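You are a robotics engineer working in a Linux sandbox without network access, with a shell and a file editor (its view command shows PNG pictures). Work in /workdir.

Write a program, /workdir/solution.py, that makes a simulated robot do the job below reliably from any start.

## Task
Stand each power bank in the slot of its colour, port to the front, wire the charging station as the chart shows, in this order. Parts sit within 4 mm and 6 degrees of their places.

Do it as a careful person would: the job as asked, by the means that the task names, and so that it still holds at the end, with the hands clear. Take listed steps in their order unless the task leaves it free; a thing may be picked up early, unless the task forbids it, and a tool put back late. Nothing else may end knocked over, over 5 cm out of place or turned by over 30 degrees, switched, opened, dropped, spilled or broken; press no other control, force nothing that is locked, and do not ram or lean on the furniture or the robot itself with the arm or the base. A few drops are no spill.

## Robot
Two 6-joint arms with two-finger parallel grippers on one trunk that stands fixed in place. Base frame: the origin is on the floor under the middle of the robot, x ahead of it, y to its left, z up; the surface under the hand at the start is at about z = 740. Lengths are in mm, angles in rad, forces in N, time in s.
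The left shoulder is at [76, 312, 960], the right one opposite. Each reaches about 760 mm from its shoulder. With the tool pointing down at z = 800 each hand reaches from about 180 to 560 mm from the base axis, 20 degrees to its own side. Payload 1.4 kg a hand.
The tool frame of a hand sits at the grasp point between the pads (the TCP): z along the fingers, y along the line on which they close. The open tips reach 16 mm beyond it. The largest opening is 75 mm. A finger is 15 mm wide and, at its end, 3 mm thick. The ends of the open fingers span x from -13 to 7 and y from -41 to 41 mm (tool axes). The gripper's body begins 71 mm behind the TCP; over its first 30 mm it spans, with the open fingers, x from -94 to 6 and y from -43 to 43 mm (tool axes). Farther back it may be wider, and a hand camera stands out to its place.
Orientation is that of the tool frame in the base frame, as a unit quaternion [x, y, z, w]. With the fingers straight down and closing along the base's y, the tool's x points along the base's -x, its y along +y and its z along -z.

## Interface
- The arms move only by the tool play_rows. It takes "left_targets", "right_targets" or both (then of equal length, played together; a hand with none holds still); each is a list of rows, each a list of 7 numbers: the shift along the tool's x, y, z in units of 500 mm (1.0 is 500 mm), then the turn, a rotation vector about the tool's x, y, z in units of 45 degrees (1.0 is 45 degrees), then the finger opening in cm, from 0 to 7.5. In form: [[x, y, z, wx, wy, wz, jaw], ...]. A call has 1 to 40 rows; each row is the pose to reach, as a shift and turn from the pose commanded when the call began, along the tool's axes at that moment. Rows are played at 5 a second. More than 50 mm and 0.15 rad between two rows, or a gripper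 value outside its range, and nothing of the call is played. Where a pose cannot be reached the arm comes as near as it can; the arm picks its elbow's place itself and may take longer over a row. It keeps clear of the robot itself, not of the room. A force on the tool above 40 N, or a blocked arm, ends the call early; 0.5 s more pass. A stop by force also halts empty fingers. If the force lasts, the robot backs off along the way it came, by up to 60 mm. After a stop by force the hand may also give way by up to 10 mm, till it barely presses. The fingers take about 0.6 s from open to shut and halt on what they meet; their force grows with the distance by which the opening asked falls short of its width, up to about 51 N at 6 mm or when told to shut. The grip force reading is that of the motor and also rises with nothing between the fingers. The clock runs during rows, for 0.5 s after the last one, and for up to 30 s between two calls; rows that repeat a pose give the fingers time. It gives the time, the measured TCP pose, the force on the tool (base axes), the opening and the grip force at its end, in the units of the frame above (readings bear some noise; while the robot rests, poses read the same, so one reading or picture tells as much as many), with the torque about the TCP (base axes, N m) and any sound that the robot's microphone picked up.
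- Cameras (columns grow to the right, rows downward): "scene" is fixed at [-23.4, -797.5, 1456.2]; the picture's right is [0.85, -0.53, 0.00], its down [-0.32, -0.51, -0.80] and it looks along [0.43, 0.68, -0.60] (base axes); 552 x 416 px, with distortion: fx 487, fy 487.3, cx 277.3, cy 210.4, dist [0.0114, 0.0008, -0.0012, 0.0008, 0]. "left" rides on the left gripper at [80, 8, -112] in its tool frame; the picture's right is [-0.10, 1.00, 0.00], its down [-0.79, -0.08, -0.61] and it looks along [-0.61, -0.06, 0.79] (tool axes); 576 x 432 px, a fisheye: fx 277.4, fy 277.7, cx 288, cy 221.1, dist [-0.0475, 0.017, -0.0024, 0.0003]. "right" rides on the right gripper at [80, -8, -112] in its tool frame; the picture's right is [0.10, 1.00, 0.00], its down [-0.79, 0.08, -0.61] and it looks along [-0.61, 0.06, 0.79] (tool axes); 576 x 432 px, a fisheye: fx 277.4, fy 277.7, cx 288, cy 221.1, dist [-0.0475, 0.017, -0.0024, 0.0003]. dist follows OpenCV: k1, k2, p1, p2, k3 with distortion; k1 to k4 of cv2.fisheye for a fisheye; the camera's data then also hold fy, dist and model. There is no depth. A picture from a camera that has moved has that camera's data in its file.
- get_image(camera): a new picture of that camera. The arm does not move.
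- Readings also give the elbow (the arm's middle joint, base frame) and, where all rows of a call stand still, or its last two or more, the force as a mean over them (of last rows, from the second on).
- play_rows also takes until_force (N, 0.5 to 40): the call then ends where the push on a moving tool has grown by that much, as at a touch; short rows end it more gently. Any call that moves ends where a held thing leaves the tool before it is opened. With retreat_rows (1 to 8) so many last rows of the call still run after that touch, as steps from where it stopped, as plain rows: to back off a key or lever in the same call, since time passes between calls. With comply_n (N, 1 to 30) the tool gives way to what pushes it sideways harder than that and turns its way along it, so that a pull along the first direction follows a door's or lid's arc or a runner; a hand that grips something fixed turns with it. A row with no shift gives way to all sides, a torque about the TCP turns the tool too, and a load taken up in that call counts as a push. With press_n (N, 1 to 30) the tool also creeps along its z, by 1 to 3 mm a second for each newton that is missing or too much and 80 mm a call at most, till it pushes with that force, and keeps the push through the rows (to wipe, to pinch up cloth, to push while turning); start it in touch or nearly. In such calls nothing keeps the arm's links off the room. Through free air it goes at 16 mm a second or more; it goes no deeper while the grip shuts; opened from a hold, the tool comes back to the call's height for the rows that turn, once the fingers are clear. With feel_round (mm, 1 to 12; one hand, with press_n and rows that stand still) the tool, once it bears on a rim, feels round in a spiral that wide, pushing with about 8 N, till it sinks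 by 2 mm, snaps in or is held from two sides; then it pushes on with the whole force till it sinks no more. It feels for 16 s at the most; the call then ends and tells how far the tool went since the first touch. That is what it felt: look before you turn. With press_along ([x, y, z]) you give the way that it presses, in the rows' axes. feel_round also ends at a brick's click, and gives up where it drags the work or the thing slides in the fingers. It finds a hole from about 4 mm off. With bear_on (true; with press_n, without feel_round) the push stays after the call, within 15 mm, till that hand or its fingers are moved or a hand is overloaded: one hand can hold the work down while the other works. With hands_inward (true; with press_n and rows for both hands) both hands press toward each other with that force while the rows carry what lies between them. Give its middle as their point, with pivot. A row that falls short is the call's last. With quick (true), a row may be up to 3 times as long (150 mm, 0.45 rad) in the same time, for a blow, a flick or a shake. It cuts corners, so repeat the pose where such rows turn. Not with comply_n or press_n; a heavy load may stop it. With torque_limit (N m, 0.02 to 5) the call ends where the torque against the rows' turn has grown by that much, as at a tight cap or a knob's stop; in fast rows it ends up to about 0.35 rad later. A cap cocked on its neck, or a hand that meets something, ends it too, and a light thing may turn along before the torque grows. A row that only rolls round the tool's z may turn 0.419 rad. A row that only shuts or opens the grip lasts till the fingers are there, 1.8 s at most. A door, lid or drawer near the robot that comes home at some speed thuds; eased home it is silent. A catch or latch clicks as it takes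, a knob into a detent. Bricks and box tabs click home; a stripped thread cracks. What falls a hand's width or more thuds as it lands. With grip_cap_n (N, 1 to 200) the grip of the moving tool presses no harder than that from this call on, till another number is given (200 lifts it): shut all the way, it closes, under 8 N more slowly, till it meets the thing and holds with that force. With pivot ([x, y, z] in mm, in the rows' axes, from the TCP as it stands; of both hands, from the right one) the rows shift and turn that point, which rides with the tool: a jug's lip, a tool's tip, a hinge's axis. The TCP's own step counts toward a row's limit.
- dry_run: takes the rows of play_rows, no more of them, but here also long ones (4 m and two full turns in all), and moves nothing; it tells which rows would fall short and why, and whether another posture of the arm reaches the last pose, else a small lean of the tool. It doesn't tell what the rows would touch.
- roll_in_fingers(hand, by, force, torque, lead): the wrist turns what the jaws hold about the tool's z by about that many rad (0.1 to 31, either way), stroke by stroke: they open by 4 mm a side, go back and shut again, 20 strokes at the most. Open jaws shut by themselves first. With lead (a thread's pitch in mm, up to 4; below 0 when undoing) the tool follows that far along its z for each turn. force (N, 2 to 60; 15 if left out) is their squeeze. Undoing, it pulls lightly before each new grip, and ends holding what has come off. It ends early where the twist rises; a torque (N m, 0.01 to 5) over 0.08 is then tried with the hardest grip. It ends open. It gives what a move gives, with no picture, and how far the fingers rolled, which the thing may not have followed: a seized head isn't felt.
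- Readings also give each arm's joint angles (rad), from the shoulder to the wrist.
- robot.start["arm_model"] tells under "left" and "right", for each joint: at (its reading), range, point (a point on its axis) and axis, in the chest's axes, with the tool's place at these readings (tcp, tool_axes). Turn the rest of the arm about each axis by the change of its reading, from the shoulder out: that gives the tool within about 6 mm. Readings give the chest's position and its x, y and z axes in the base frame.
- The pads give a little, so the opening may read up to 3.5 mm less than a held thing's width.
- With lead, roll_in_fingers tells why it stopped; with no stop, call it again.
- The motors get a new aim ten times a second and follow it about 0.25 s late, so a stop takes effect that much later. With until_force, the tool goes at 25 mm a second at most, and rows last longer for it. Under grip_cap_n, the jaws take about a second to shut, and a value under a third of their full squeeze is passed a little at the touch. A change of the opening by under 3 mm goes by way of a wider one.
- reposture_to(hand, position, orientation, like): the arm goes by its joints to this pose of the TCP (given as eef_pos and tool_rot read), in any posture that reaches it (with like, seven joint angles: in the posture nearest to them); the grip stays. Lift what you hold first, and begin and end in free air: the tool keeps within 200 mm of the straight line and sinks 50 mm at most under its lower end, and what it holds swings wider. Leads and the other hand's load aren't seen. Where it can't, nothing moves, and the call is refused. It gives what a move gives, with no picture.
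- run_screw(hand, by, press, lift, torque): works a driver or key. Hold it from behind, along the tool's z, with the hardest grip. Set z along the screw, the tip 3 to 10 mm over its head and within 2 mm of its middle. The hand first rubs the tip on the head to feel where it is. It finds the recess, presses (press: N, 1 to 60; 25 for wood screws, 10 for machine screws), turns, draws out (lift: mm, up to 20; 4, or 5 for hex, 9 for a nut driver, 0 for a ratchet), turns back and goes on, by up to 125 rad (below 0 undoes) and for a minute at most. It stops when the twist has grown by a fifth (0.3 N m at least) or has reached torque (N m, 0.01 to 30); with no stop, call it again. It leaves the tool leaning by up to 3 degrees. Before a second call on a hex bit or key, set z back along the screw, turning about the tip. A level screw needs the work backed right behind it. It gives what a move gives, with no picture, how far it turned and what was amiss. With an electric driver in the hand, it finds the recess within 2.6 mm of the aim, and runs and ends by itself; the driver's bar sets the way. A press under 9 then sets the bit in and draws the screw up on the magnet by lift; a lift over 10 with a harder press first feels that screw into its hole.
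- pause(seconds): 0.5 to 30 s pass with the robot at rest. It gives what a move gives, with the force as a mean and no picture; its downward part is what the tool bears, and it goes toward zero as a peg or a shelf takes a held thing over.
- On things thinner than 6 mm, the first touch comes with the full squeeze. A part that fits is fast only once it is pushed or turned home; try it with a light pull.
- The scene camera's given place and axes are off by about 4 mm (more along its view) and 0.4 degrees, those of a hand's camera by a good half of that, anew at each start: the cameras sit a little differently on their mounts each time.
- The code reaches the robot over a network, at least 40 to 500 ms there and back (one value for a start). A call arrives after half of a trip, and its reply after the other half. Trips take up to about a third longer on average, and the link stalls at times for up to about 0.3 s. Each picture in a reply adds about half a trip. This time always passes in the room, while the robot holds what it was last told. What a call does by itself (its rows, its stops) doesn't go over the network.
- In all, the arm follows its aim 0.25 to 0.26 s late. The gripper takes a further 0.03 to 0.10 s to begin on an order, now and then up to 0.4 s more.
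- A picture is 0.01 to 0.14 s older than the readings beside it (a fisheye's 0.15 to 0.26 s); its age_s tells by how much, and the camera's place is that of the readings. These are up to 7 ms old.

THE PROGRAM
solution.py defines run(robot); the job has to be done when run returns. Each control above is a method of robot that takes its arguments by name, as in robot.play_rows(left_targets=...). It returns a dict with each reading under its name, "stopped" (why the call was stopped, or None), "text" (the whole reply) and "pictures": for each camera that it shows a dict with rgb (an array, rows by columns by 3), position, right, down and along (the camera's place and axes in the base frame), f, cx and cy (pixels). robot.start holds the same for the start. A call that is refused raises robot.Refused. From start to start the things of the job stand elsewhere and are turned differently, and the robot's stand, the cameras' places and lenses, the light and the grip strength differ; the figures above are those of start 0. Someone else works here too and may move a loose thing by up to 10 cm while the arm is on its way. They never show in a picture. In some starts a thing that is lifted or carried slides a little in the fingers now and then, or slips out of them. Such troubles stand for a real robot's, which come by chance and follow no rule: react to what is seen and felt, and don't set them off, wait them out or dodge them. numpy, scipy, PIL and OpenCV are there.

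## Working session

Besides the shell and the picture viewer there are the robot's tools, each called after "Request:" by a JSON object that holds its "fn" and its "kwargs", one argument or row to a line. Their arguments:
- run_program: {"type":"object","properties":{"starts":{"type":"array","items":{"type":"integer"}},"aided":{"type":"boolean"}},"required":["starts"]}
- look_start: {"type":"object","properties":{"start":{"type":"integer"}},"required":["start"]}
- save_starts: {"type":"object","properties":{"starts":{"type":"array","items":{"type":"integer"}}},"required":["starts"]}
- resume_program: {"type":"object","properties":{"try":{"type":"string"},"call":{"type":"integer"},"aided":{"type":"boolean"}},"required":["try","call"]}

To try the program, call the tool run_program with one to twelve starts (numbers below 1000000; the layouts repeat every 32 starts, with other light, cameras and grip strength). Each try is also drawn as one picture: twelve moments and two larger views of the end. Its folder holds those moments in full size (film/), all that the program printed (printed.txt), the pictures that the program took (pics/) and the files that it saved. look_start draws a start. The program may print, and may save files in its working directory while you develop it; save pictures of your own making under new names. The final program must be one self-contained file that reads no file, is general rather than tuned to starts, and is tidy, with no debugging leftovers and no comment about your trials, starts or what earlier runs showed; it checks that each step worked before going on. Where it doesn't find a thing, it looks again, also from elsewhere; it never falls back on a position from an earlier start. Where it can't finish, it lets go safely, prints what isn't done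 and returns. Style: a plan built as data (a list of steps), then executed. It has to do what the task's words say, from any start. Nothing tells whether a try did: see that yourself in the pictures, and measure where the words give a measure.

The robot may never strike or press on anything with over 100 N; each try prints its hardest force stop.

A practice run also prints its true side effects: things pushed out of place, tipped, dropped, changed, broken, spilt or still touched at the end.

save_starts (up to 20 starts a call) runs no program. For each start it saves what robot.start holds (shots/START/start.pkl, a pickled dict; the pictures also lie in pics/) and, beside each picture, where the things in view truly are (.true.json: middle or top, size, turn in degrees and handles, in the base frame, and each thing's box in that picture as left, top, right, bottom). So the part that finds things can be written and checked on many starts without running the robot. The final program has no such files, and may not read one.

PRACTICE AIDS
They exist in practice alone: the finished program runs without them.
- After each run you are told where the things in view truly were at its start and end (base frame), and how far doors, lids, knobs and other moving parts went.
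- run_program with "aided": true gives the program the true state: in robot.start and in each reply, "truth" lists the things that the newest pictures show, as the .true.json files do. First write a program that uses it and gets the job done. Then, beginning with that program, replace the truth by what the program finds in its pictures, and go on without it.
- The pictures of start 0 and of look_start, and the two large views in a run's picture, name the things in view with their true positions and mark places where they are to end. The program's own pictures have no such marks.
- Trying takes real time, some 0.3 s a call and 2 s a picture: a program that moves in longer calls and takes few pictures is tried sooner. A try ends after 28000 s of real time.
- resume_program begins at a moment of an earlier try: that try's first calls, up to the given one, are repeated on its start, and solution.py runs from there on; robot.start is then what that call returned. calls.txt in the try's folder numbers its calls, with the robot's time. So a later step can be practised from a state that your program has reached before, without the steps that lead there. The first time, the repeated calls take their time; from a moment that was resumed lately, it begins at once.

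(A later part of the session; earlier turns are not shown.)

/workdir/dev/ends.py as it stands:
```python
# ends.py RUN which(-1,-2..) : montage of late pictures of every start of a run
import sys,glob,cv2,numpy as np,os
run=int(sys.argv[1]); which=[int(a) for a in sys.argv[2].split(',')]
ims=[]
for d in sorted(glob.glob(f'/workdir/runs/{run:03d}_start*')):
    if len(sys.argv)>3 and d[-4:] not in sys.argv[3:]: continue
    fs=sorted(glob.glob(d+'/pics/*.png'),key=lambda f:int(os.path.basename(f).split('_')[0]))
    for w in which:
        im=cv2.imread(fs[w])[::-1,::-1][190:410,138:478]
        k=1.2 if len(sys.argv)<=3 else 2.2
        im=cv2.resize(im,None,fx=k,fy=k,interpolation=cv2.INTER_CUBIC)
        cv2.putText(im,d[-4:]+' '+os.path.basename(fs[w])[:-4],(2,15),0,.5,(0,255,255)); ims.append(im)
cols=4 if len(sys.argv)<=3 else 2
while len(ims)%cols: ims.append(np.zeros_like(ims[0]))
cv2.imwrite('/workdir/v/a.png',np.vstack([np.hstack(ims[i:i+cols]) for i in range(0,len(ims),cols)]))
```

View /workdir/v/a.png

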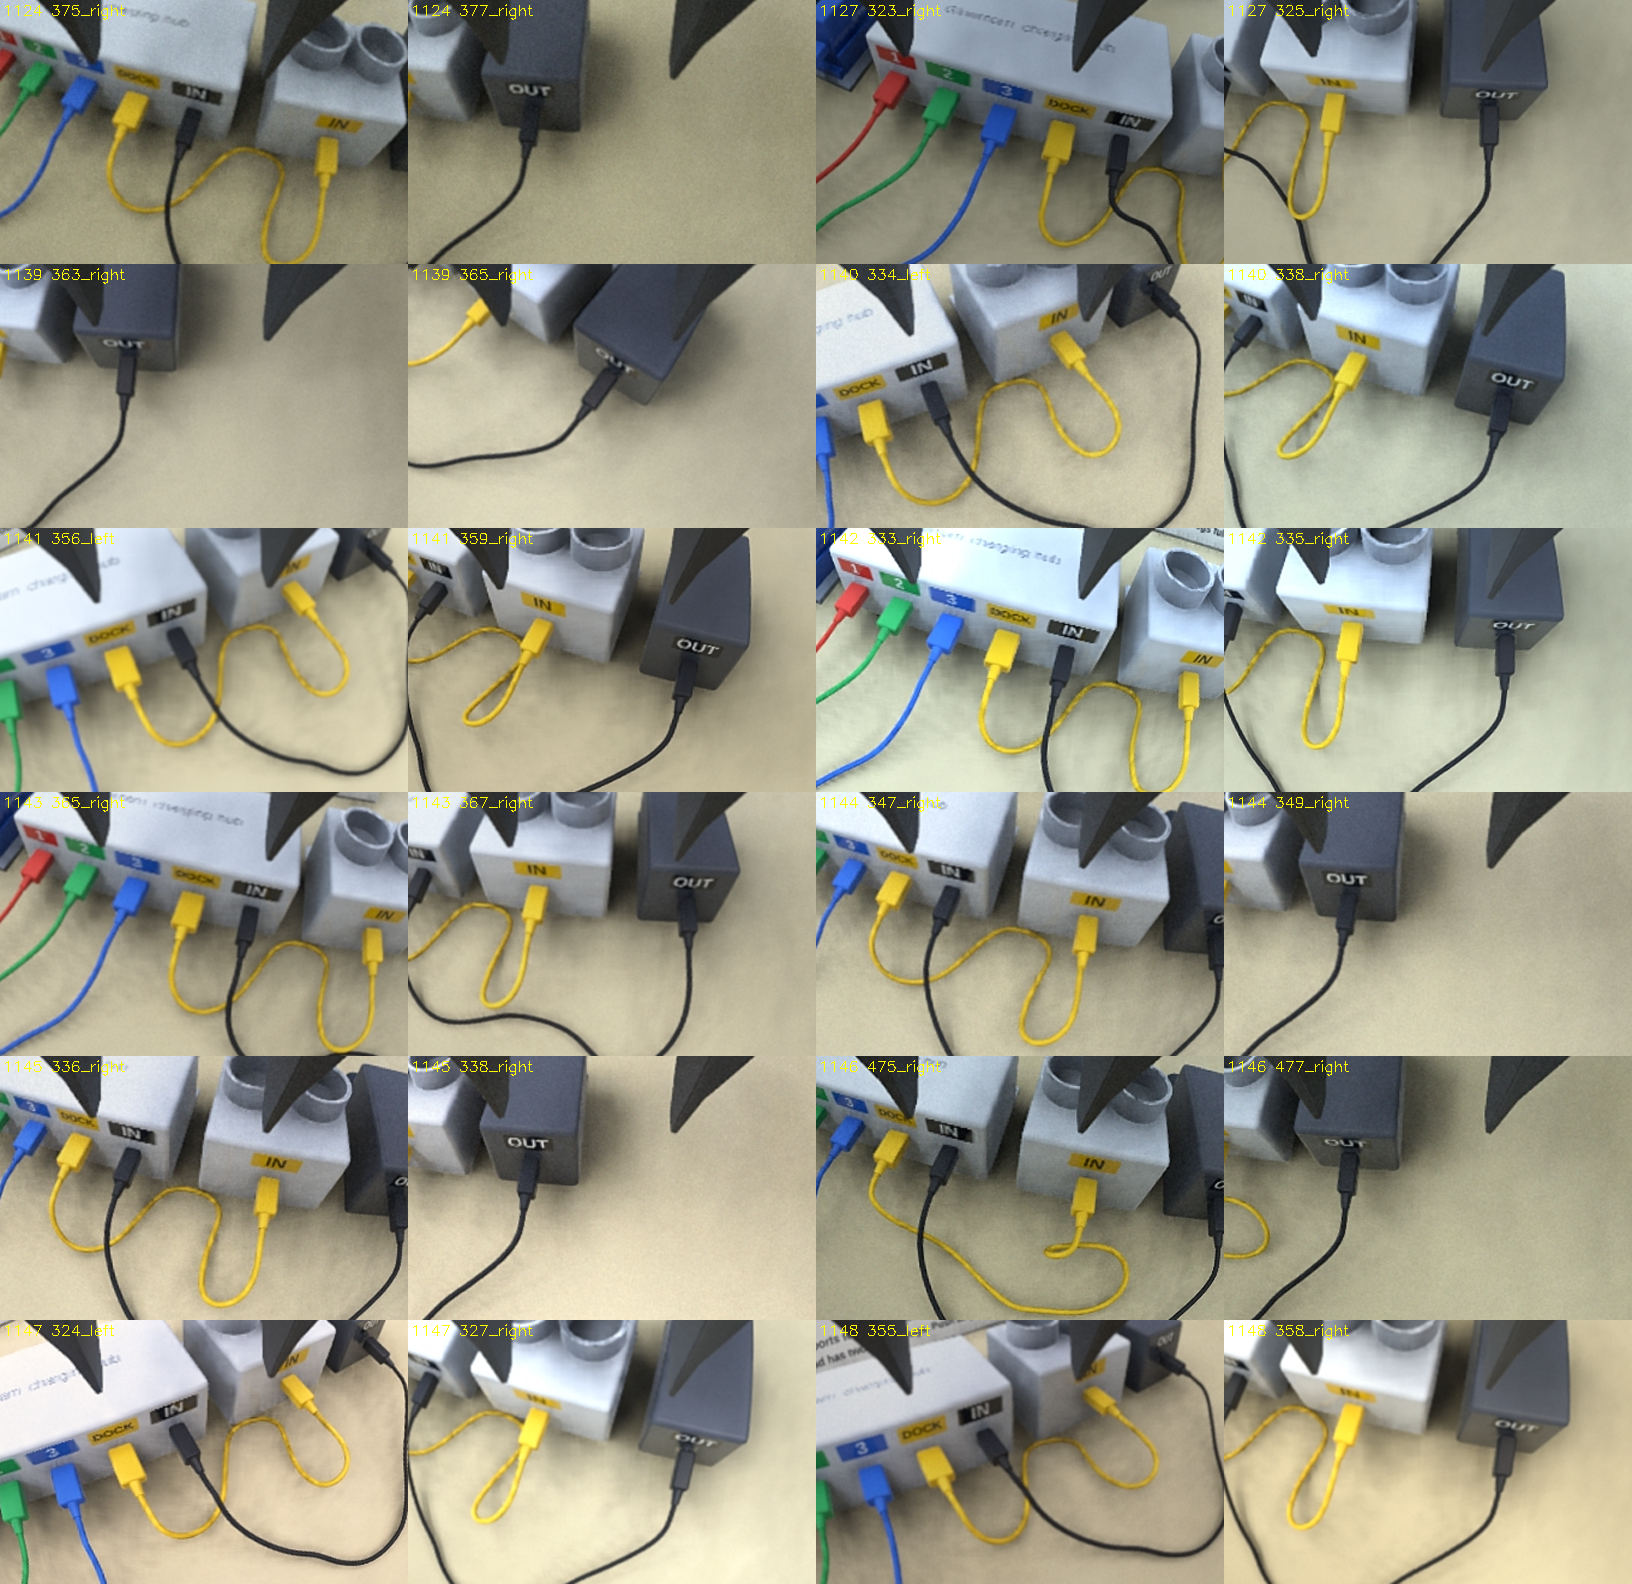

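```bash
cd /workdir && python3 dev/ends.py 31 -7,-6,-5,-4 1139 1141 && python3 - <<'EOF'
import cv2
a=cv2.imread('/workdir/v/a.png'); cv2.imwrite('/workdir/v/a.png',cv2.resize(a,None,fx=.75,fy=.75,interpolation=cv2.INTER_AREA))
EOF
```

```text
(no output)
```

View /workdir/v/a.png

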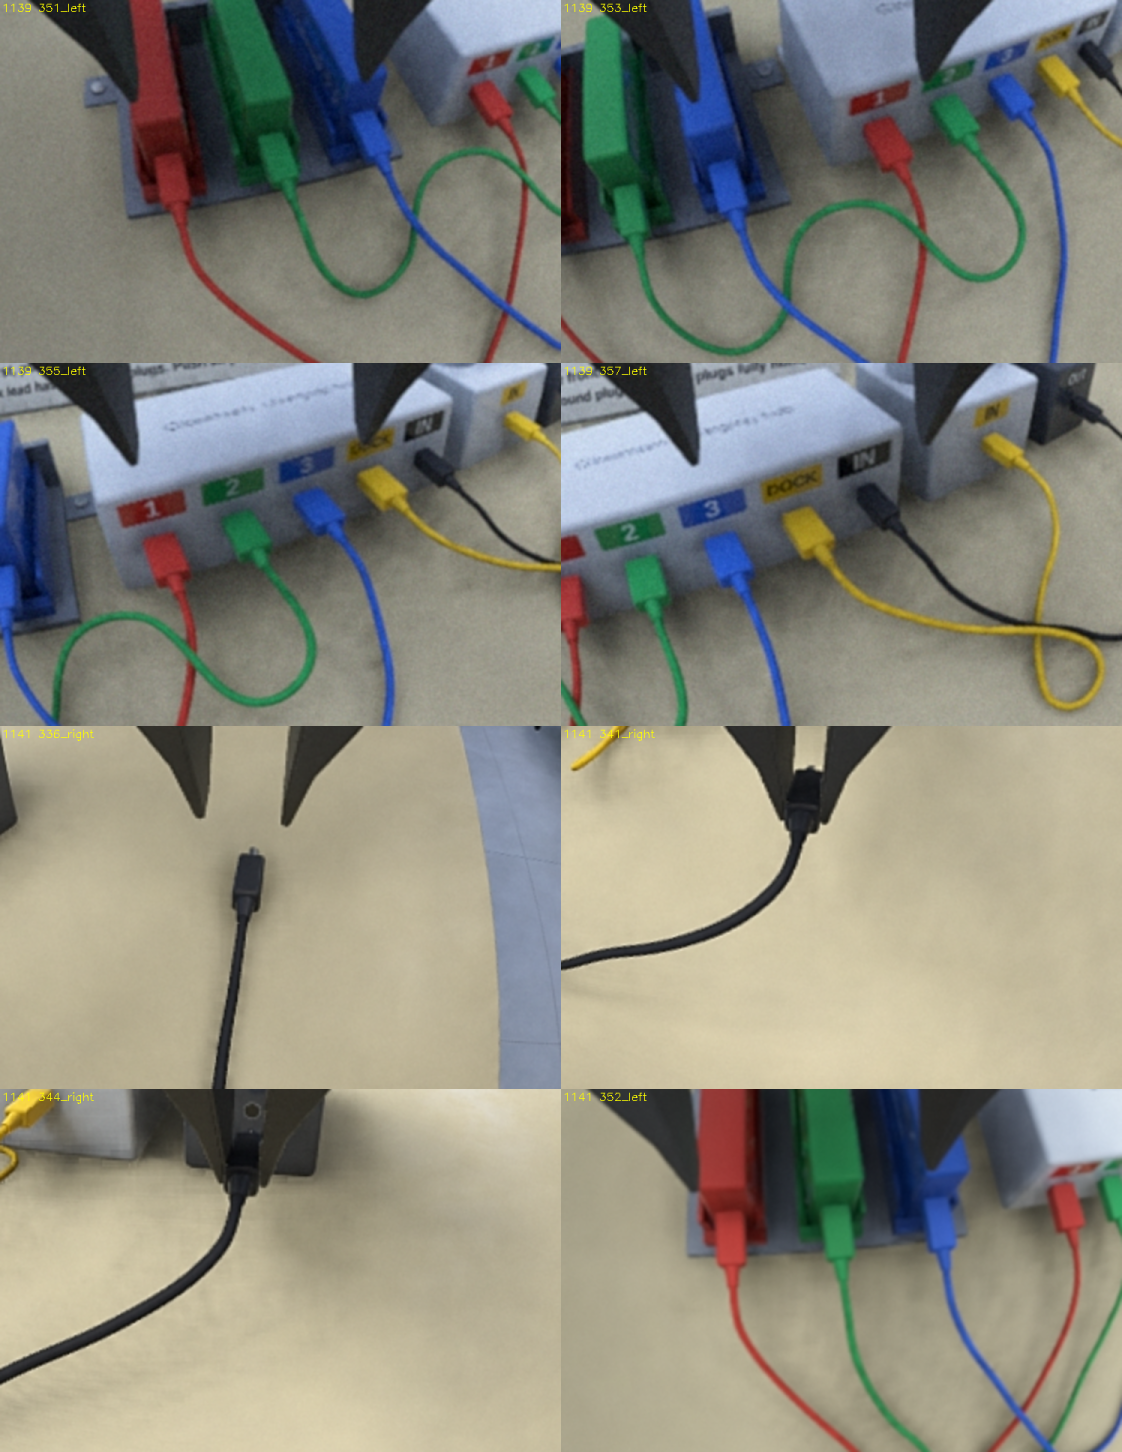

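```bash
cd /workdir && cat src/99_plan.py src/90_skills.py
```

```text
# ---------------------------------------------------------------- the job

@dataclass
class Survey:
    """Find the station, the chart and the loose things."""

    def is_done(self, worker):
        return worker.surveyed

    def do(self, worker):
        worker.survey()


@dataclass
class Stand:
    """Stand the bank of this colour in its slot."""
    ink: str

    def is_done(self, worker):
        return worker.banks[self.ink].placed

    def do(self, worker):
        worker.stand(worker.banks[self.ink])


@dataclass
class Wire:
    """Push both plugs of the lead of this colour home. Its ends are (kind of plug, port)."""
    ink: str
    ends: list

    def is_done(self, worker):
        return all(plug.placed for plug in worker.leads[self.ink])

    def do(self, worker):
        lead = worker.leads[self.ink]
        free = [(kind, port) for kind, port in self.ends if not any(p.placed and p.port == port for p in lead)]
        loose = [plug for plug in lead if not plug.placed]
        for plug in loose:
            plug.port = next(port for kind, port in free if kind == plug.kind)
        worker.connect(sorted(loose, key=lambda plug: plug.port != free[0][1]))


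@dataclass
class Inspect:
    """See that all plugs are still fully home; push back those that aren't, and note those that are gone."""

    def is_done(self, worker):
        return worker.inspected

    def do(self, worker):
        worker.inspected = worker.check_plugs()
        if not worker.inspected:
            raise Trouble("not all plugs were seen to be home")


# A lead's first end is that for the farther port, so that the other trails to the side of its own.
PLAN = [Survey(),
        Stand("blue"),
        Stand("red"),
        Stand("green"),
        Wire("red", [("large", "hub 1"), ("small", "red bank")]),
        Wire("green", [("small", "green bank"), ("large", "hub 2")]),
        Wire("blue", [("large", "hub 3"), ("small", "blue bank")]),
        Wire("yellow", [("large", "hub DOCK"), ("small", "dock")]),
        Wire("dark", [("round", "hub IN"), ("round", "supply")]),
        Inspect()]
TRIES = 12


def carry_out(worker, plan):
    """Always works at the first step that isn't done, till all are or one has gone wrong too often."""
    troubles = [0] * len(plan)
    while max(troubles) < TRIES:
        number = next((i for i, step in enumerate(plan) if not step.is_done(worker)), None)
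        if number is None:
            return
        try:
            if worker.link.heard("pop"):
                troubles[number] += 1
                worker.pressed.clear()
                worker.check_plugs()
            else:
                plan[number].do(worker)
        except Trouble as trouble:
            print(f"Trouble: {trouble}.")
            troubles[number] += 1
            worker.recover()


def run(robot):
    worker = Worker(robot)
    carry_out(worker, PLAN)
    worker.park()
    for thing in worker.things():
        if not thing.placed:
            print(f"Not done: the {thing} is not in its place.")
    if not worker.inspected:
        print("Not done: the plugs weren't all seen to be fully home.")
# ---------------------------------------------------------------- standing banks and pushing plugs home

NOSE_DOWN = 5 * DEG             # a bank that is tilted so clears the lip of its slot
PLUG_PLAY = {"large": (1.0, 0.85), "small": (1.0, 0.8), "round": (0.65, 0.65)}      # in the port: across, up
AIMS = grid(np.arange(-4, 4.1, 0.25), np.arange(-5, 5.1, 0.25))                     # round the mouth: across, up
TOUCH_SAG = np.array([0.0, 1.0])        # a plug that presses on a face reads so much too low
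LARGEST_GAP = 1.7               # between a plug that is home and the face round its port
BANK_PLAY = 0.6                 # a bank may stand so far before the end of its slot


class Worker(Handler):
    """Stands banks in their slots, pushes plugs into ports, and checks both."""

    def __init__(self, robot):
        super().__init__(robot)
        self.pressed = set()            # the plugs that have been pushed home a second time
        self.inspected = False

    # ---- banks

    def stand(self, bank):
        """Stands a bank in its slot: between the walls, back to the end, then down."""
        arm = self.fetch([bank])

        def tool_at(*place):
            return self.slot(bank) @ pose(place, ry(-NOSE_DOWN)) @ inv(arm.hold)

        def height():
            return apply(inv(self.slot(bank)), apply(arm.tool, arm.hold[:3, 3]))[2]

        for across in (0, 0, -1.5, 1.5, -3, 3):
            self.go(arm, tool_at(-55, 0, 52))
            self.see_held(arm, self.look(arm))
            arm.slide(tool_at(-7, across, 48), 10)
            self.look(arm)
            arm.stroke(tool_at(-7, across, 26), -UP, 22, 11)
            if height() < 19.5:
                break
        else:
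            raise Trouble(f"the {bank} doesn't go into its slot")
        for back in (2, 6, 10):
            arm.slide(tool_at(back, 0, 14), 3, free=False, rest=1)
            arm.slide(tool_at(back - 1, 0, -4), 3, free=False)
            if height() < 4:
                break
        self.release(arm, lifted(arm.tool, 45))
        if not self.check_bank(arm, bank):
            raise Trouble(f"the {bank} doesn't stand right")

    def check_bank(self, arm, bank):
        """Checks by its port that a bank is down in its slot, the right way round."""
        for yaw in (0, 20, -20):
            port = apply(self.slot(bank), BANK_PORT)
            self.go(arm, viewpoint(port, heading(self.station) + yaw * DEG, 35 * DEG, 215), jaw=WIDE_OPEN)
            if self.see_port(self.look(arm), bank):
                bank.placed = True
                return True
        bank.placed = bank.port_seen = False
        return False

    def see_port(self, view, bank):
        """Tells if a bank's port is where it belongs, and measures how far to the side it is."""
        plainness, across, up = spot_port(view, bank.ink, self.slot(bank)) or (0, 0, 0)
        seen = plainness > 1.5 * PLAIN_PORT and abs(across) < 3.5 and -4 < up < 1
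        if seen:
            bank.pose = self.slot(bank) @ pose((0, across, 0))
        return seen

    # ---- plugs

    def connect(self, plugs):
        """Pushes one of these plugs home in its port."""
        arm = self.fetch(plugs)
        self.push_in(arm)
        self.leave_plug(arm)

    def leave_plug(self, arm):
        plug = arm.held
        plug.placed = True
        try:
            self.release(arm, shifted(lifted(arm.tool, 32), -16 * self.station[:3, 0]))
        finally:
            plug.pose = self.home(plug)

    def tip_place(self, arm):
        """Where the tip of the held plug is, from the mouth of its port: in, across and up."""
        plug = arm.held
        tip = apply(arm.tool @ arm.hold, [plug.size[0] / 2 + PLUGS[plug.kind][1][0], 0, 0])
        return apply(inv(self.mouth(plug.port)), tip)

    def shows_well(self, arm, tool):
        """Tells if the hand can be at this pose, with nothing of the held plug's colour behind that plug."""
        plug = arm.held
        alike = Room([(self.station, STATION.boxes[STATION.box_inks == INKS.index(plug.ink)])]
                     + [(bank.pose, bank.shape.boxes) for bank in self.banks.values() if bank.ink == plug.ink])
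        nose = apply(tool @ arm.hold, (plug.size[0] / 2, 0, 0))
        ray = nose + np.outer(np.arange(0, 200, 6), unit(nose - apply(tool, EYE)))
        return arm.joints_for(tool, DEG) is not None and self.room().clearance(tool, self.balls(arm)) > 8 \
            and alike.clearance(np.eye(4), np.c_[ray, 0 * ray[:, 0]][ray[:, 2] > TABLE]) > 8

    def push_in(self, arm):
        """Feels for the port with light touches, and pushes the held plug home."""
        plug = arm.held
        tip = PLUGS[plug.kind][1][0]

        def tool_at(depth, across=0.0, up=0.0, dip=0):
            tool, mouth = self.tool_at_home(arm, plug, arm.hold, 1.5), self.mouth(plug.port)
            if tool is None:
                raise Trouble(f"the {plug} has slid in the fingers")
            return mouth @ pose((depth, across, up), ry(dip * DEG)) @ pose((-tip, 0, 0)) @ inv(mouth) @ tool

        starts = [(depth, across, 10, dip) for dip in (22, 12, 0) for across in (0, -30, 30)
                  for depth in (-90, -75, -60)]
        start = next((one for one in starts if self.shows_well(arm, tool_at(*one))), (-45, 0, 10, 0))
        chance = (1 + ((AIMS / [0.8, 1.2]) ** 2).sum(1) / 4) ** -3.0
        nearness = np.exp(-0.5 * ((AIMS[:, None] - AIMS) ** 2).sum(2) / 0.9 ** 2)
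        self.carry(arm, tool_at(*start))
        for _ in range(3):
            measured = self.see_held(arm, self.look(arm))
            arm.slide(tool_at(-22), 9, rest=3)
            self.look(arm)
            drift = np.zeros(2)
            self.link.heard("snap")
            for touches in range(6 if measured else 3):
                aim, axes = AIMS[(nearness @ chance).argmax()], self.mouth(plug.port)[:3, :3]
                arm.stroke(tool_at(0, *(aim - drift)), axes[:, 0], 18, 5)
                depth = self.tip_place(arm)[0]
                if depth < -11:
                    break
                if not touches:         # the face tells how far off the plug is along the camera's line of sight
                    arm.hold = inv(arm.tool) @ shifted(arm.tool @ arm.hold, axes @ [-1, 0, 0.35] * (depth + 0.4))
                touch = self.tip_place(arm)[1:] + TOUCH_SAG
                if (np.abs(touch - aim) < 4).all() and self.drive_home(arm) or self.link.heard("snap"):
                    return
                drift += np.clip(np.abs(touch - aim) / 6, 0.3, 0.7) * (touch - aim)
                chance *= 1 - 0.85 * np.exp(-(((AIMS - touch) / PLUG_PLAY[plug.kind]) ** 2).sum(1) ** 2)
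            arm.slide(tool_at(-20), 5, rest=0, free=False)
            arm.slide(tool_at(*start), rest=3)
            if not measured:
                break
        raise Trouble(f"the {plug} doesn't find its port")

    def drive_home(self, arm):
        """Shoves a plug that has met something, and harder if it has entered. Tells if it snapped home."""
        mouth, before = self.mouth(arm.held.port), self.tip_place(arm)
        for force in (20, 26, 32):
            if self.link.heard("snap"):
                return True
            tip = self.tip_place(arm)
            if force > 20 and (tip[0] < 1.5 or np.linalg.norm((tip - before)[1:]) > 5):
                return False
            arm.shove(force * mouth[:3, 0], mouth[:3, 3])
        return self.link.heard("snap")

    def see_gap(self, view, plug):
        """How far a plug stands out of its port; None if that doesn't show, and infinity if it is gone."""
        seat, shape = self.home(plug), plug_ends(plug.kind, plug.ink, False)
        pixels = view.pixels(apply(seat, grid([-12, -10, -8], [-2, 0, 2], [0])))
        if not view.picture.shows(pixels).all():
            return None
        if view.picture.nearest(view.masks[plug.ink], pixels).mean() < 0.3:
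            return np.inf
        fit = max((view.fit(shape, seat @ pose((-gap, 0, 0)), spread((3, 1, 0.4), (3, 1, 2)), (4, 3, 2, 2))
                   for gap in (0, 4, 8)), key=lambda one: min(one.share, 0.8))
        return -offset(seat, fit.pose)[0] if fit.share > 0.65 else None

    def press_home(self, plug):
        """Takes hold of a plug that may have crept out of its port, and pushes it in. Tells if it was there."""
        ways = [(arm, grip) for grip in plug_grips(0, *plug.size)[:3] for arm in self.nearest_arms(plug.pose[:3, 3])
                if all(arm.joints_for(T, DEG) is not None
                       for T in (plug.pose @ grip.tool, hover(plug.pose @ grip.tool)))]
        if not ways:
            raise Trouble(f"the {plug} is out of reach")
        arm, grip = ways[0]
        self.go(arm, hover(plug.pose @ grip.tool), jaw=grip.opening)
        self.look(arm)
        tool = plug.pose @ grip.tool
        arm.stroke(tool, unit(tool[:3, 3] - hover(tool)[:3, 3]), 30, 0)
        arm.grip(0, 1)
        if arm.opening < plug.size.min() - 4:
            arm.slide(hover(tool), free=False)
            return False
        arm.held, arm.hold = plug, inv(arm.tool) @ plug.pose
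        self.link.heard("snap")
        self.drive_home(arm)
        self.pressed.add(plug)
        self.leave_plug(arm)
        return True

    def check_plugs(self):
        """Looks at each plug that was pushed home, and sees to those that aren't. Tells if none needed that.

        Where the pictures leave a doubt, one more hard push settles it.
        """
        plugs = [thing for thing in self.standing() if not thing.is_bank]
        view, sound = None, True
        for plug in sorted(plugs, key=lambda one: -self.port_y(one.port)):
            y, gap = self.port_y(plug.port), None
            most = LARGEST_GAP + BANK_PLAY * plug.port.endswith("bank")
            if view is not None and abs(self.local(view.camera[:3, 3])[1] - y) < 70:
                gap = self.see_gap(view, plug)
            for aside, yaw in ((-35, 0), (0, 30), (0, -30)):
                if gap is None or gap > most:
                    view = self.look_at(apply(self.station, (-26, y + aside, PORT_HEIGHT)), 200, yaw, plugs, True)
                    gap = gap if view is None else self.see_gap(view, plug)
            if gap == np.inf or (gap is None or gap > most) and plug not in self.pressed:
                sound = False
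                if gap != np.inf:
                    plug.pose = self.home(plug) @ pose((-(gap or 0), 0, 0))
                if gap == np.inf or not self.press_home(plug):
                    plug.placed = False
                    self.lose(plug, apply(self.home(plug), (-60, 0, 0)))
        return sound

    # ---- after trouble

    def recover(self):
        """Leaves the hands empty and clear of the table."""
        for arm in self.arms.values():
            thing = arm.held
            if thing is not None:
                with contextlib.suppress(Trouble):
                    arm.grip(0, 2)
            if thing is not None and arm.opening > thing.size.min() - 4:
                try:
                    away = 45 * UP if thing.is_bank else -30 * self.station[:3, 0]
                    if self.room().clearance(arm.tool, self.balls(arm)) < 10:
                        arm.slide(shifted(arm.tool, away), 6, free=False)
                    thing.pose = arm.tool @ arm.hold
                    self.set_down(arm)
                except Trouble as trouble:
                    print(f"The {thing} is let go where it is: {trouble}.")
            if arm.held is not None:
                thing.placed = False
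                self.lose(thing, arm.tool[:3, 3])
                if not thing.is_bank:
                    self.tangled.add(thing.ink)
                arm.held = None
            if arm.jaw == 0:
                with contextlib.suppress(Trouble):
                    arm.grip(arm.opening + 15, 1)
```

View /workdir/runs/031_start1143/film.png

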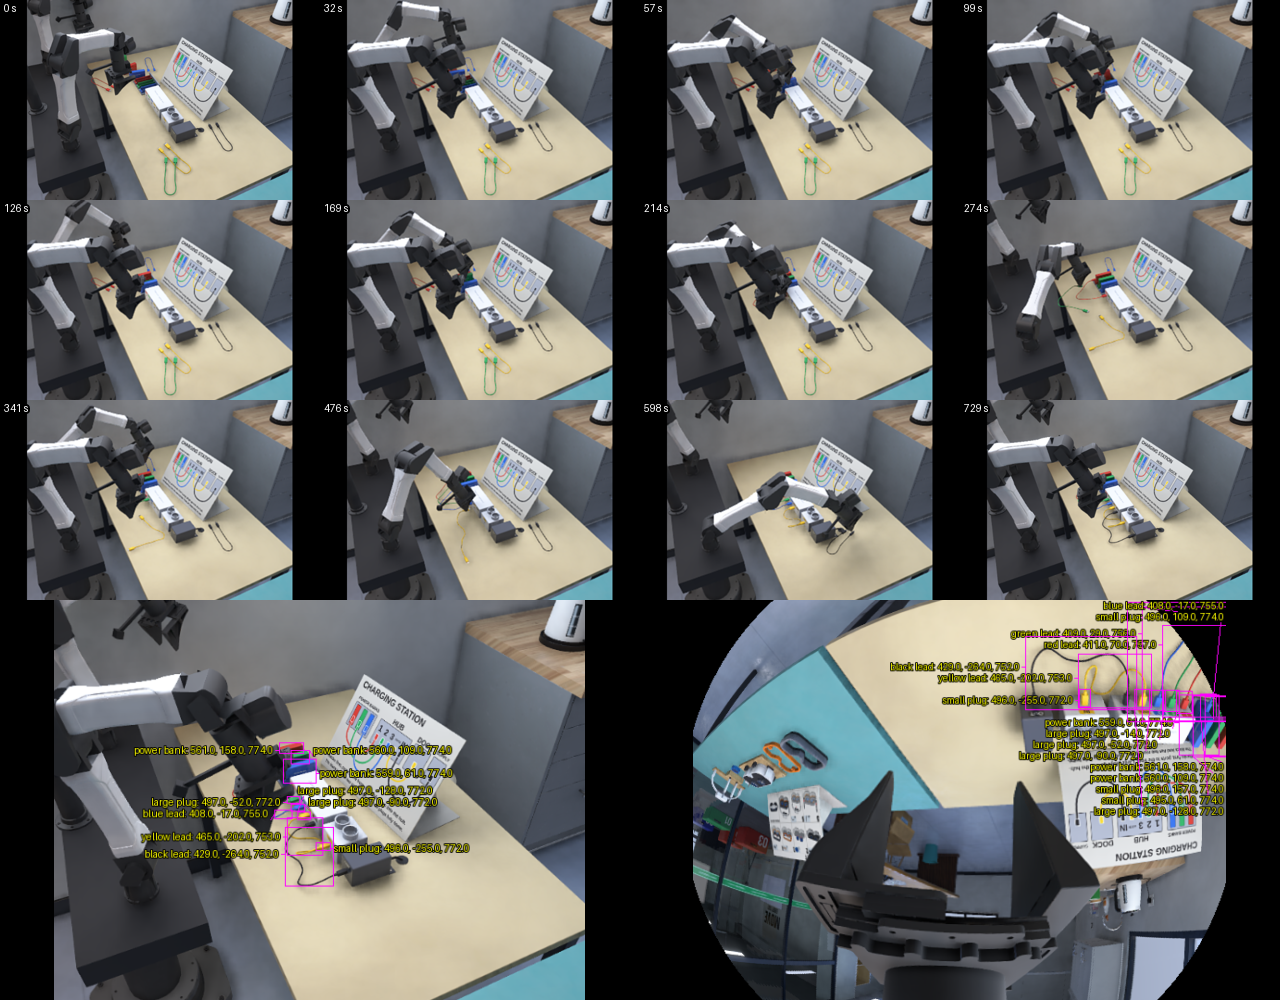

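```bash
cd /workdir && cat src/85_hands.py; sed -n 225,322p runs/031_start1143/calls.txt | awk '{printf "%s:%s:%s ", $1,$2,substr($4,1,4)}'
```

```text
# ---------------------------------------------------------------- taking up, carrying and setting down

HOVER = 45.0
HOOKS = [65, 45, 90, 28, 110]   # how far behind a plug its cable may be hooked
BANK_HOOKS = [-4, 2, 8]         # how far above its middle a bank may be hooked
OPEN_LINE = -110.0              # at this x, before the station, a hand has the most room
NEAREST = 320.0                 # nothing is set down nearer to the robot
SLACK_SPAN = 140.0              # between ports as near as this a lead has the slack for a loop
HANGING = 345.0                 # a lead hangs clear of the table from a plug that is held so high
LAYING = [(0, 295), (70, 275), (140, 230), (195, 165), (230, 95), (245, 50)]        # distance gone, height
RESTING_PLACES = grid(np.arange(-170, 200, 22), np.arange(-520, 521, 22), np.arange(-180, 180, 15) * DEG)


def hover(tool):
    return shifted(tool, HOVER * unit(unit(UP - tool[2, 1] * tool[:3, 1]) - tool[:3, 2]))


def behind(thing, axes, hook, step):
    """The pose of the shut fingers from which this step takes them into a bank, or into a plug's cable."""
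    frame, size = upright(thing)
    if thing.is_bank:
        point = frame[:3, 3] - (np.abs(unit(step) @ frame[:3, :3]) @ size / 2 + 16) * unit(step) + hook * UP
    else:
        back, across, _ = rz(heading(frame)).T
        point = apply(frame, (0, 0, -size[2] / 2)) - hook * back - 16 / abs(unit(step) @ across) * unit(step)
    return fingers_on(point, axes, 0)


def tries_here(thing):
    return sum(np.linalg.norm(place - thing.pose[:3, 3]) < 20 for place in thing.tries)


def tool_yaw(tool):
    return np.arctan2(-tool[0, 1], tool[1, 1])


class Handler(Workplace):
    """Gets a bank or a plug into a hand, held so that it can go home."""

    def __init__(self, robot):
        super().__init__(robot)
        self.tangled = set()            # the inks of leads that have fallen

    # ---- which grips lead home

    def tool_at_home(self, arm, thing, hold, leeway=0.0):
        """The tool's pose with the thing at home (a plug: either way up), if the hand can be there."""
        home = self.home(thing)
        for T in (home, home @ pose(axes=rx(np.pi)))[:1 if thing.is_bank else 2]:
            tool = T @ inv(hold)
            start = lifted(tool, 48) if thing.is_bank else shifted(tool, -45 * T[:3, 0])
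            end = shifted(tool, (9 - 6 * leeway) * T[:3, 0])
            lean = np.arctan2(tool[:3, 2] @ home[:3, 0], -tool[2, 2]) / DEG
            along = apply(inv(home) @ tool, FINGERTIP)[0]
            fits = -20 < lean < 45 if thing.is_bank else \
                24 - 3 * leeway < lean < 42 + 5.5 * leeway and -13 < along < 4 + leeway + min(lean - 33, 4) / 2
            if fits and abs(tool[2, 1]) < 0.1 \
                    and all(arm.joints_for(one, (2 - leeway) * DEG) is not None for one in (start, end)):
                return tool
        return None

    def trend(self, plug, x, y):
        """The heading that its cable gives a plug which is drawn to this place before the station."""
        if not self.partner(plug).placed:
            behind = self.local(apply(plug.pose, (-110, 0, 0)))
            return np.arctan2(y - behind[1], x - behind[0])
        anchor = self.port_y(self.partner(plug).port)
        chord = np.arctan2(y - anchor, x + 20) % (2 * np.pi)
        return chord + np.sign(anchor - self.port_y(plug.port)) * 50 * DEG      # the lead bows toward the port

    def turn_home(self, thing, T):
        """How far a thing at T must turn to go home. A plug must not put a loop into a lead that has no slack."""
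        local = inv(self.station) @ T
        if thing.is_bank or not self.partner(thing).placed:
            return -heading(local)
        span = self.port_y(thing.port) - self.port_y(self.partner(thing).port)
        if abs(span) < SLACK_SPAN:
            return -heading(local)
        trend = self.trend(thing, *local[:2, 3])
        return 2 * np.pi * (span < 0) - trend - wrap(heading(local) - trend)

    def choose_grip(self, thing, T=None, most=np.inf):
        """The best (cost, arm, grip) for a thing, if it lay at T."""
        T = thing.pose if T is None else T
        frame, size = upright(thing, T)
        room, best = self.room(thing), (most, None, None)
        if not thing.is_bank and self.partner(thing).pose is not None:
            room.add(self.partner(thing).pose, self.partner(thing).shape.boxes[:1] + [[3], [-3]])
        unwound, fallen = abs(self.turn_home(thing, T)) <= np.pi, has_fallen(thing, T)
        for rank, arm in enumerate(self.nearest_arms((frame[:3, 3] + self.home(thing)[:3, 3]) / 2)):
            for grip in bank_grips(fallen, *size) if thing.is_bank else plug_grips(slant(frame), *size):
                cost, tool = grip.cost + 0.5 * rank, frame @ grip.tool
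                if cost >= best[0]:
                    break
                q = arm.joints_for(tool, 2 * DEG)
                if q is None:
                    continue
                cost += max(0, STRETCHED - q[2]) / (8 * DEG)
                hold = squared(inv(tool) @ T)
                if fallen:
                    cost += REGRIP * (merit(best_stance(thing, hold)) <= merit(T))
                else:
                    cost += REGRIP * (not unwound or self.tool_at_home(arm, thing, hold) is None)
                if cost >= best[0] or arm.joints_for(hover(tool)) is None:
                    continue
                balls = hand_balls(grip.opening)
                gap = min(room.clearance(tool, np.r_[balls, hand_balls(size[1])]), room.clearance(hover(tool), balls))
                cost += max(0, 8 - gap) / 2
                if gap > 2 and over_table(tool, balls[balls[:, 3] > 0]) > 8 and cost < best[0]:
                    best = cost, arm, grip
        return best

    # ---- taking up

    def fetch(self, things):
        """Gets one of these things, by choice the first, into a hand, so that it can go home. Returns the arm."""
        for _ in range(9):
            if "pop" in self.link.sounds:
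                raise Trouble("a plug was pulled out")
            thing = self.single_out(things)
            if thing.is_bank and thing in self.last_places and not has_fallen(thing):
                self.look_at_side(thing)
            if thing.is_bank and not thing.port_seen and not has_fallen(thing):
                self.look_for_port(thing)
            thing.tries.append(thing.pose[:3, 3])
            if self.choose_grip(thing)[1] is None or tries_here(thing) % 3 == 0:
                self.rake(thing)
                continue
            arm = self.take(thing)
            if arm is not None:
                if abs(excess(thing, arm.hold, arm.opening)) < (2.5 if thing.is_bank else 0.8) \
                        and abs(self.turn_home(thing, thing.pose)) <= np.pi \
                        and self.tool_at_home(arm, thing, arm.hold, 0.5) is not None:
                    return arm
                self.set_down(arm)
        raise Trouble(f"no good grip on the {things[0]}")

    def single_out(self, things):
        """Looks for these things, each time from another side, and returns the one that is best to take."""
        def drawback(one):
            return self.choose_grip(one)[0] + 8 * (one.port != things[0].port) + 3 * tries_here(one), one.pose[0, 3]

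        turn = (0, 30, -30)[sum(len(thing.tries) for thing in things) % 3]
        seen = self.find(things, turn)
        for thing in things:
            if thing not in seen and drawback(min(seen, key=drawback))[0] > 2.5:
                place = self.place_of(seen[0] if self.place_of(thing) is None else thing)
                seen += self.spot_at(place, things, 270, turn + 30)
        return min(seen, key=drawback)

    def take(self, thing):
        """Picks up a thing that has just been seen. Returns the arm, or None if that failed."""
        for again in range(4):
            _, arm, grip = self.choose_grip(thing)
            if arm is None:
                return None
            before = upright(thing)[0]
            self.go(arm, hover(before @ grip.tool), jaw=grip.opening)
            if not self.see_again(self.look(arm), thing):
                return None
            frame = upright(thing)[0]
            change = offset(before, frame) / (1 + again / 2)
            if np.linalg.norm(change[:3]) < 10 and np.linalg.norm(change[3:]) < 12 * DEG \
                    and arm.joints_for(frame @ grip.tool) is not None:
                return arm if self.close_on(arm, thing, grip) else None
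        return None

    def see_again(self, view, thing):
        """Finds a thing anew from close by, as this hand's camera has it."""
        into, fits = adjoint(inv(thing.pose) @ upright(thing)[0]), []
        expected = inv(view.camera) @ thing.pose
        for height in (1, 4)[view.station is None:]:
            doubt = into @ spread((4, 4, height), (height if thing.is_bank else 3, height + 1, 5)) @ into.T
            for seen in (expected, best_swing(view.picture, thing.shape, expected, 25)):
                fits.append(fit_shape(view.picture, thing.shape, seen, doubt,
                                      (10, 7, 4, 2, 2)[not thing.is_bank:], expected))
        fit = max(fits, key=lambda one: min(one.share, 0.88))
        if fit.share < 0.62 or fit.found < 15:
            loose = [thing] if thing.is_bank else [plug for plug in self.leads[thing.ink] if not plug.placed]
            thing.range = np.inf
            return thing in self.spot(view, loose, farthest=330)
        fit.pose = view.camera @ fit.pose
        if not thing.is_bank and fit.share < 0.9:
            rolled = fit_plug(view, [thing.kind], thing.ink, fit.pose)[1]
            fit = rolled if rolled.share > fit.share + 0.08 else fit
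        thing.pose = self.facing(view, thing, levelled(thing, fit.pose))
        return True

    def close_on(self, arm, thing, grip):
        """Goes down round a thing, shuts the fingers, and lifts it a little. Tells if that worked."""
        frame, thing.silhouettes = upright(thing)[0], []
        tool = goal = frame @ grip.tool
        way = unit(tool[:3, 3] - hover(tool)[:3, 3])
        allowed = 8 if thing.is_bank else 5.5, grip.spare - 1, 6
        for _ in range(3):
            arm.stroke(goal, way, 30, 0 if thing.is_bank else 2.5 + abs(slant(frame)) / 15)
            miss = apply(arm.tool, FINGERTIP) - apply(tool, FINGERTIP)
            if (np.abs(miss @ frame[:3, :3]) < allowed).all():
                arm.grip(0, 1)
                hold = gripped(thing, inv(arm.tool) @ thing.pose, arm.opening)
                if -1.7 < excess(thing, hold, arm.opening) < 2.5:
                    arm.held, arm.hold, thing.placed = thing, hold, False
                    arm.slide(lifted(arm.tool, 12) if thing.is_bank else hover(tool), 8, free=False, rest=0)
                    return True
                arm.grip(grip.opening, 1)
                break
            corrected = shifted(goal, -0.5 * np.clip(miss, -4, 4) * [1, 1, 0])
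            goal = goal if arm.joints_for(corrected) is None else corrected
        arm.slide(hover(tool), free=False)
        return False

    def see_held(self, arm, view):
        """Measures how the thing lies in the fingers; it may have slid or turned between the pads."""
        thing, picture, across = arm.held, copy.copy(view.picture), np.abs(arm.hold[1, :3]).round()
        if arm.opening < thing.size.min() - 4:
            raise Trouble(f"the {thing} slipped out")

        def fitted(shape, slack, sunk=0):
            doubt = spread(np.where(across, 0.25, slack * np.array([3, 1, 1])), np.where(across, 4 * slack, 0.3))
            fit = fit_shape(picture, shape, inv(arm.mount) @ shifted(arm.hold, (0, 0, sunk)), doubt,
                            (5 * slack, 3 * slack, 4, 3, 2, 2))
            return fit.share * (fit.found > 10), arm.mount @ fit.pose

        if thing.is_bank:
            fits = [max((fitted(thing.shape, *start) for start in ((1, 0), (3, 0), (3, 10), (3, 20))),
                        key=lambda fit: fit[0] - np.linalg.norm(offset(arm.hold, fit[1]) * np.repeat([0.01, 0.5], 3)))]
        else:
            picture.clear = np.ones_like(picture.clear)
            fits = (fitted(plug_ends(thing.kind, thing.ink, True), slack) for slack in (1, 3, 6))
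        for share, hold in fits:
            if share > (0.55 if thing.is_bank else 0.7):
                arm.hold = hold
                return True
        return False

    def rake(self, thing):
        """Hooks the shut fingers behind a thing that can't be gripped, and draws it into the open."""
        arm, axes, hook, step = self.way_to_rake(thing)
        self.go(arm, hover(behind(thing, axes, hook, step)), jaw=0)
        view = self.look(arm)
        if not thing.is_bank:
            self.see_again(view, thing)
        tool = behind(thing, axes, hook, step)
        self.lose(thing, thing.pose[:3, 3] + (0.9 if thing.is_bank else 0.6) * step)
        arm.stroke(tool, unit(tool[:3, 3] - hover(tool)[:3, 3]), 30, 0 if thing.is_bank else 2)
        arm.rub(shifted(tool, step), 0 if thing.is_bank else 2)
        arm.slide(hover(shifted(tool, step - 10 * unit(step))), free=False, rest=0)

    def rake_steps(self, thing):
        """The steps by which a thing may be raked, the best first."""
        room = self.room(thing)
        wanted = (OPEN_LINE - self.local(thing.pose[:3, 3])[0]) * self.station[:3, 0]
        most = 170 if thing.is_bank else 70 if self.partner(thing).placed else 140
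        length = np.clip(np.linalg.norm(wanted), 60, most)

        def drawback(way):
            if thing.is_bank:
                gaps = [room.clearance(shifted(thing.pose, gone * way), thing_balls(thing))
                        for gone in np.linspace(10, length, 10)]
                return -np.minimum(gaps, 0).mean() / 4 - way @ unit(wanted)
            nose = apply(thing.pose, (15, 0, 0)) + 0.9 * length * way
            crowding = max(0, 45 - room.clearance(pose(nose), np.zeros((1, 4)))) / 60
            return crowding - way @ unit(wanted) + 0.3 * abs(way @ thing.pose[:3, 0])

        turns = heading(self.station) + np.arange(0, 360, 20) * DEG if thing.is_bank else \
            heading(thing.pose) + grid([-90, 90], [0, -20, 20, -40, 40]).sum(1) * DEG
        ways = sorted([rz(turn)[:, 0] for turn in turns], key=drawback)
        return [part * length * way for way in ways[:5] for part in (1, 0.6)]

    def way_to_rake(self, thing):
        """The arm, the tool's axes, the place to hook and the step for raking a thing."""
        place, balls, before, after = thing.pose[:3, 3], hand_balls(0), self.room(), self.room(thing)
        hooks = BANK_HOOKS if thing.is_bank else np.roll(HOOKS, -((len(thing.tries) - 1) % 3))
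        stances = sorted(grid([20, 35, 45, 0, -20], [0, -25, 25, -50, 50], [0, -45, 45, -80, 80]),
                         key=lambda stance: abs(stance[0] - 20) + abs(stance[1]) + abs(stance[2]))
        for step, hook in itertools.product(self.rake_steps(thing), hooks):
            for arm, (lean, yaw, spin) in itertools.product(self.nearest_arms(place), stances):
                axes = tool_axes(bearing(arm, place) + yaw * DEG, lean * DEG) @ rz(spin * DEG)
                tool = behind(thing, axes, hook, step)
                poses = [shifted(tool, gone * step) for gone in np.linspace(0, 1, 8)]
                poses += [hover(poses[0]), hover(poses[-1])]
                if unit(step) @ axes[:, 2] < 0.1 and all(arm.joints_for(T, 3 * DEG) is not None for T in poses) \
                        and min(before.clearance(T, balls) for T in (tool, hover(tool))) > 3 \
                        and all(after.clearance(T, balls) > 5 for T in poses):
                    return arm, axes, hook, step
        raise Trouble(f"no way to get at the {thing}")

    # ---- carrying

    def carry(self, arm, tool):
        """Takes the held plug to a pose, and its lead's loose end to the side of that end's port.

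        The end is drawn along if it lies on that side already; else the lead is lifted and laid down.
        """
        plug, other, goal = arm.held, self.partner(arm.held), (tool @ arm.hold)[:3, 3]
        if not other.placed:
            side = 1 if self.port_y(other.port) - self.port_y(plug.port) > SLACK_SPAN else -1
            end = self.trailing(arm, goal)
            if end is None or plug.ink in self.tangled or side * (self.local(end)[1] - self.port_y(plug.port)) < 60 \
                    or side * (self.place_of(other) - plug.pose[:3, 3]) @ rz(heading(plug.pose))[:, 1] < 0:
                end = self.lay(arm, tool, side)
            self.lose(other, end)
        self.go(arm, tool)

    def is_crowded(self, x, y):
        """Tells if a place before the station is under the bow of a wired lead."""
        bows = [[self.port_y(plug.port) for plug in lead] for lead in self.leads.values()
                if all(plug.placed for plug in lead)]
        return np.any([np.hypot((y - (a + b) / 2) / (abs(a - b) / 2 + 30), x / 175) < 1 for a, b in bows], 0)

    def trailing(self, arm, goal):
        """Where the loose end comes to lie if the held plug is drawn to `goal`; None if that won't do."""
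        end, room = self.place_of(self.partner(arm.held)), self.room()
        if end is None:
            return None
        for point in np.linspace((arm.tool @ arm.hold)[:3, 3], goal, 12)[1:] * [1, 1, 0] + end[2] * UP:
            span = np.linalg.norm(end - point)
            end = point + (end - point) * min(1, LEAD_SPAN / span)
            cable = np.linspace(point, end, 12)[:1 if span < LEAD_SPAN else 11]
            if room.clearance(np.eye(4), np.c_[cable, np.full(len(cable), 5)]) < 0:
                return None
        return None if self.is_crowded(*self.local(end)[:2]) else end

    def lay(self, arm, tool, side):
        """Lifts a lead till it hangs, and lays it out from one side to this pose. Returns where its end lands."""
        plug, room, balls = arm.held, self.room(), self.balls(arm)
        goal = self.local((tool @ arm.hold)[:3, 3])
        landing = apply(self.station, (-130, goal[1] + side * LAYING[-1][0], 0))
        along = -side * self.station[:3, 1]
        turn = wrap(np.arctan2(along[1], along[0]) - heading(tool @ arm.hold))
        postures = []
        for distance, height in [(0, HANGING)] + LAYING:
            for part in (1, 0.85, 0.7, 0.55, 0.4, 0):
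                axes = rz(part * turn) @ tool[:3, :3]
                q = leant(arm, pose(landing + distance * along + height * UP - axes @ arm.hold[:3, 3], axes))
                if q is not None and room.clearance(arm.tool_at(q), balls) > 12 \
                        and over_table(arm.tool_at(q), balls) > 15:
                    postures.append(q)
                    break
        if len(postures) < 3:
            raise Trouble(f"no room to lay out the lead of the {plug}")
        self.move(arm, postures[0], height=HANGING + 30, rest=5)
        arm.follow(swing(postures, 25), rest=0)
        self.tangled.discard(plug.ink)
        return landing

    # ---- setting down

    def rate_places(self, arm):
        """A first cost for each resting place: by the way there and home, and by how the cable would lie."""
        thing, (x, y, turn) = arm.held, RESTING_PLACES.T

        def distance(point):
            return np.hypot(*(RESTING_PLACES[:, :2] - self.local(point)[:2]).T)

        left = self.turn_home(thing, thing.pose) - wrap(turn + heading(self.station) - heading(thing.pose))
        anchored = not thing.is_bank and self.partner(thing).placed
        costs = distance(self.home(thing)[:3, 3] - 110 * self.station[:3, 0]) / 4 \
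            + distance(apply(arm.tool, arm.hold[:3, 3])) / 8 + np.abs(left if anchored else wrap(left)) / DEG / 2
        if thing.is_bank:
            return costs
        kink = np.maximum(0, np.abs(wrap(turn - self.trend(thing, x, y))) / DEG - 35)
        return costs + 2 * kink + 150 * self.is_crowded(x, y) + sum(60 * (distance(one) < 45) for one in thing.tries)

    def resting_place(self, arm):
        """The tool's pose for setting the held thing down where it can be gripped better."""
        thing, room, balls = arm.held, self.room(), self.balls(arm)
        anchor = None if thing.is_bank or not self.partner(thing).placed else self.partner(thing).pose
        stance = best_stance(thing, arm.hold)
        extent, hold = np.abs(stance) @ thing.size, arm.hold @ pose(axes=stance.T)
        tilted = 0.1 < abs(stance[2, 2]) < 0.9
        half = np.maximum(extent, thing.size) / 2 + (10, 14, 0)
        footprint = grid(np.arange(-half[0], half[0] + 1, 4), np.arange(-half[1], half[1] + 1, 4), [0])
        costs, needed, best = self.rate_places(arm), self.turn_home(thing, thing.pose), (np.inf, None)
        for i in np.argsort(costs):
            if costs[i] > best[0]:
                break
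            T = self.station @ pose((*RESTING_PLACES[i, :2], extent[2] / 2 + 8 * tilted), rz(RESTING_PLACES[i, 2]))
            if anchor is not None and apart(T @ pose((-30, 0, 0)), anchor @ pose((-30, 0, 0))) > 0.9 * LEAD_SPAN:
                continue
            tool = T @ inv(hold)
            if T[0, 3] < NEAREST or arm.joints_for(tool, 2 * DEG) is None:
                continue
            cost = costs[i] + (0 if self.is_bare(apply(T, footprint)) else 600 if thing.is_bank else 150)
            turned = tool_yaw(tool) - tool_yaw(arm.tool)
            if cost > best[0] or (anchor is not None and abs(self.turn_home(thing, T) + turned - needed) > np.pi):
                continue
            tool = lifted(tool, max(0.0, -over_table(tool, balls)))
            if arm.joints_for(hover(tool)) is None or room.clearance(tool, balls) < 12:
                continue
            if not thing.is_bank and anchor is None and self.trailing(arm, T[:3, 3]) is None:
                cost += 200
            if cost < best[0] and self.choose_grip(thing, T if tilted else T @ pose(axes=stance), 1.1)[1] is None:
                cost += 200 if thing.is_bank else 60
            best = min(best, (cost, tool), key=lambda pair: pair[0])
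        if best[1] is None:
            raise Trouble(f"no room to set the {thing} down")
        return best[1]

    def set_down(self, arm):
        thing, tool, hold = arm.held, self.resting_place(arm), arm.hold
        if thing.is_bank:
            self.go(arm, lifted(tool, 12))
            self.see_held(arm, self.look(arm))
            if arm.joints_for(tool @ hold @ inv(arm.hold)) is not None:
                tool = tool @ hold @ inv(arm.hold)
        else:
            if not self.partner(thing).placed:
                end = self.trailing(arm, (tool @ hold)[:3, 3])
                self.lose(self.partner(thing), tool[:3, 3] if end is None else end)
            self.go(arm, lifted(tool, 25))
        arm.slide(lifted(tool, -2), 4, free=False)
        self.release(arm, hover(tool))

    def release(self, arm, away):
        """Lets go where the hand is, and withdraws."""
        thing = arm.held
        thing.pose = arm.tool @ arm.hold
        arm.play([arm.joints], 1)
        arm.held = None
        arm.grip(arm.opening + 13, 1)
        arm.slide(away, 7, free=False, rest=0)


225:498.3:play 226:499.7:play 227:501.5:play 228:508.1:play 229:508.2:get_ 230:511.7:play 231:511.8:get_ 232:514.5:play 233:517.6:play 234:518.6:play 235:519.8:play 236:521.6:play 237:527.1:play 238:527.1:get_ 239:533.2:play 240:533.3:get_ 241:536.6:play 242:540.2:play 243:541.9:play 244:547.5:play 245:547.6:get_ 246:550.4:play 247:550.5:get_ 248:555.3:play 249:555.4:get_ 250:560.3:play 251:560.4:get_ 252:567.6:play 253:567.7:get_ 254:575.7:play 255:575.8:get_ 256:579.1:play 257:582.5:play 258:584.0:play 259:588.9:play 260:589.0:get_ 261:592.0:play 262:592.0:get_ 263:595.2:play 264:595.2:get_ 265:598.2:play 266:598.3:get_ 267:601.6:play 268:602.8:play 269:604.7:play 270:613.2:play 271:619.4:play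 272:623.6:play 273:623.7:get_ 274:627.4:play 275:627.4:get_ 276:630.1:play 277:633.3:play 278:636.3:play 279:639.5:play 280:643.0:play 281:644.0:play 282:645.0:play 283:646.8:play 284:650.6:play 285:650.7:get_ 286:655.4:play 287:655.4:get_ 288:658.8:play 289:659.9:play 290:661.7:play 291:666.2:play 292:666.3:get_ 293:669.5:play 294:669.6:get_ 295:672.3:play 296:675.5:play 297:677.8:play 298:678.6:repo 299:679.4:repo 300:680.4:play 301:681.6:play 302:683.4:play 303:686.8:play 304:692.0:play 305:692.1:get_ 306:695.2:play 307:695.3:get_ 308:698.8:play 309:698.9:get_ 310:702.6:play 311:702.7:get_ 312:706.4:play 313:706.5:get_ 314:709.3:play 315:709.4:get_ 316:714.7:play 317:719.8:play 318:719.8:get_ 319:722.7:play 320:722.8:get_ 321:724.7:play 322:728.9:play 
```

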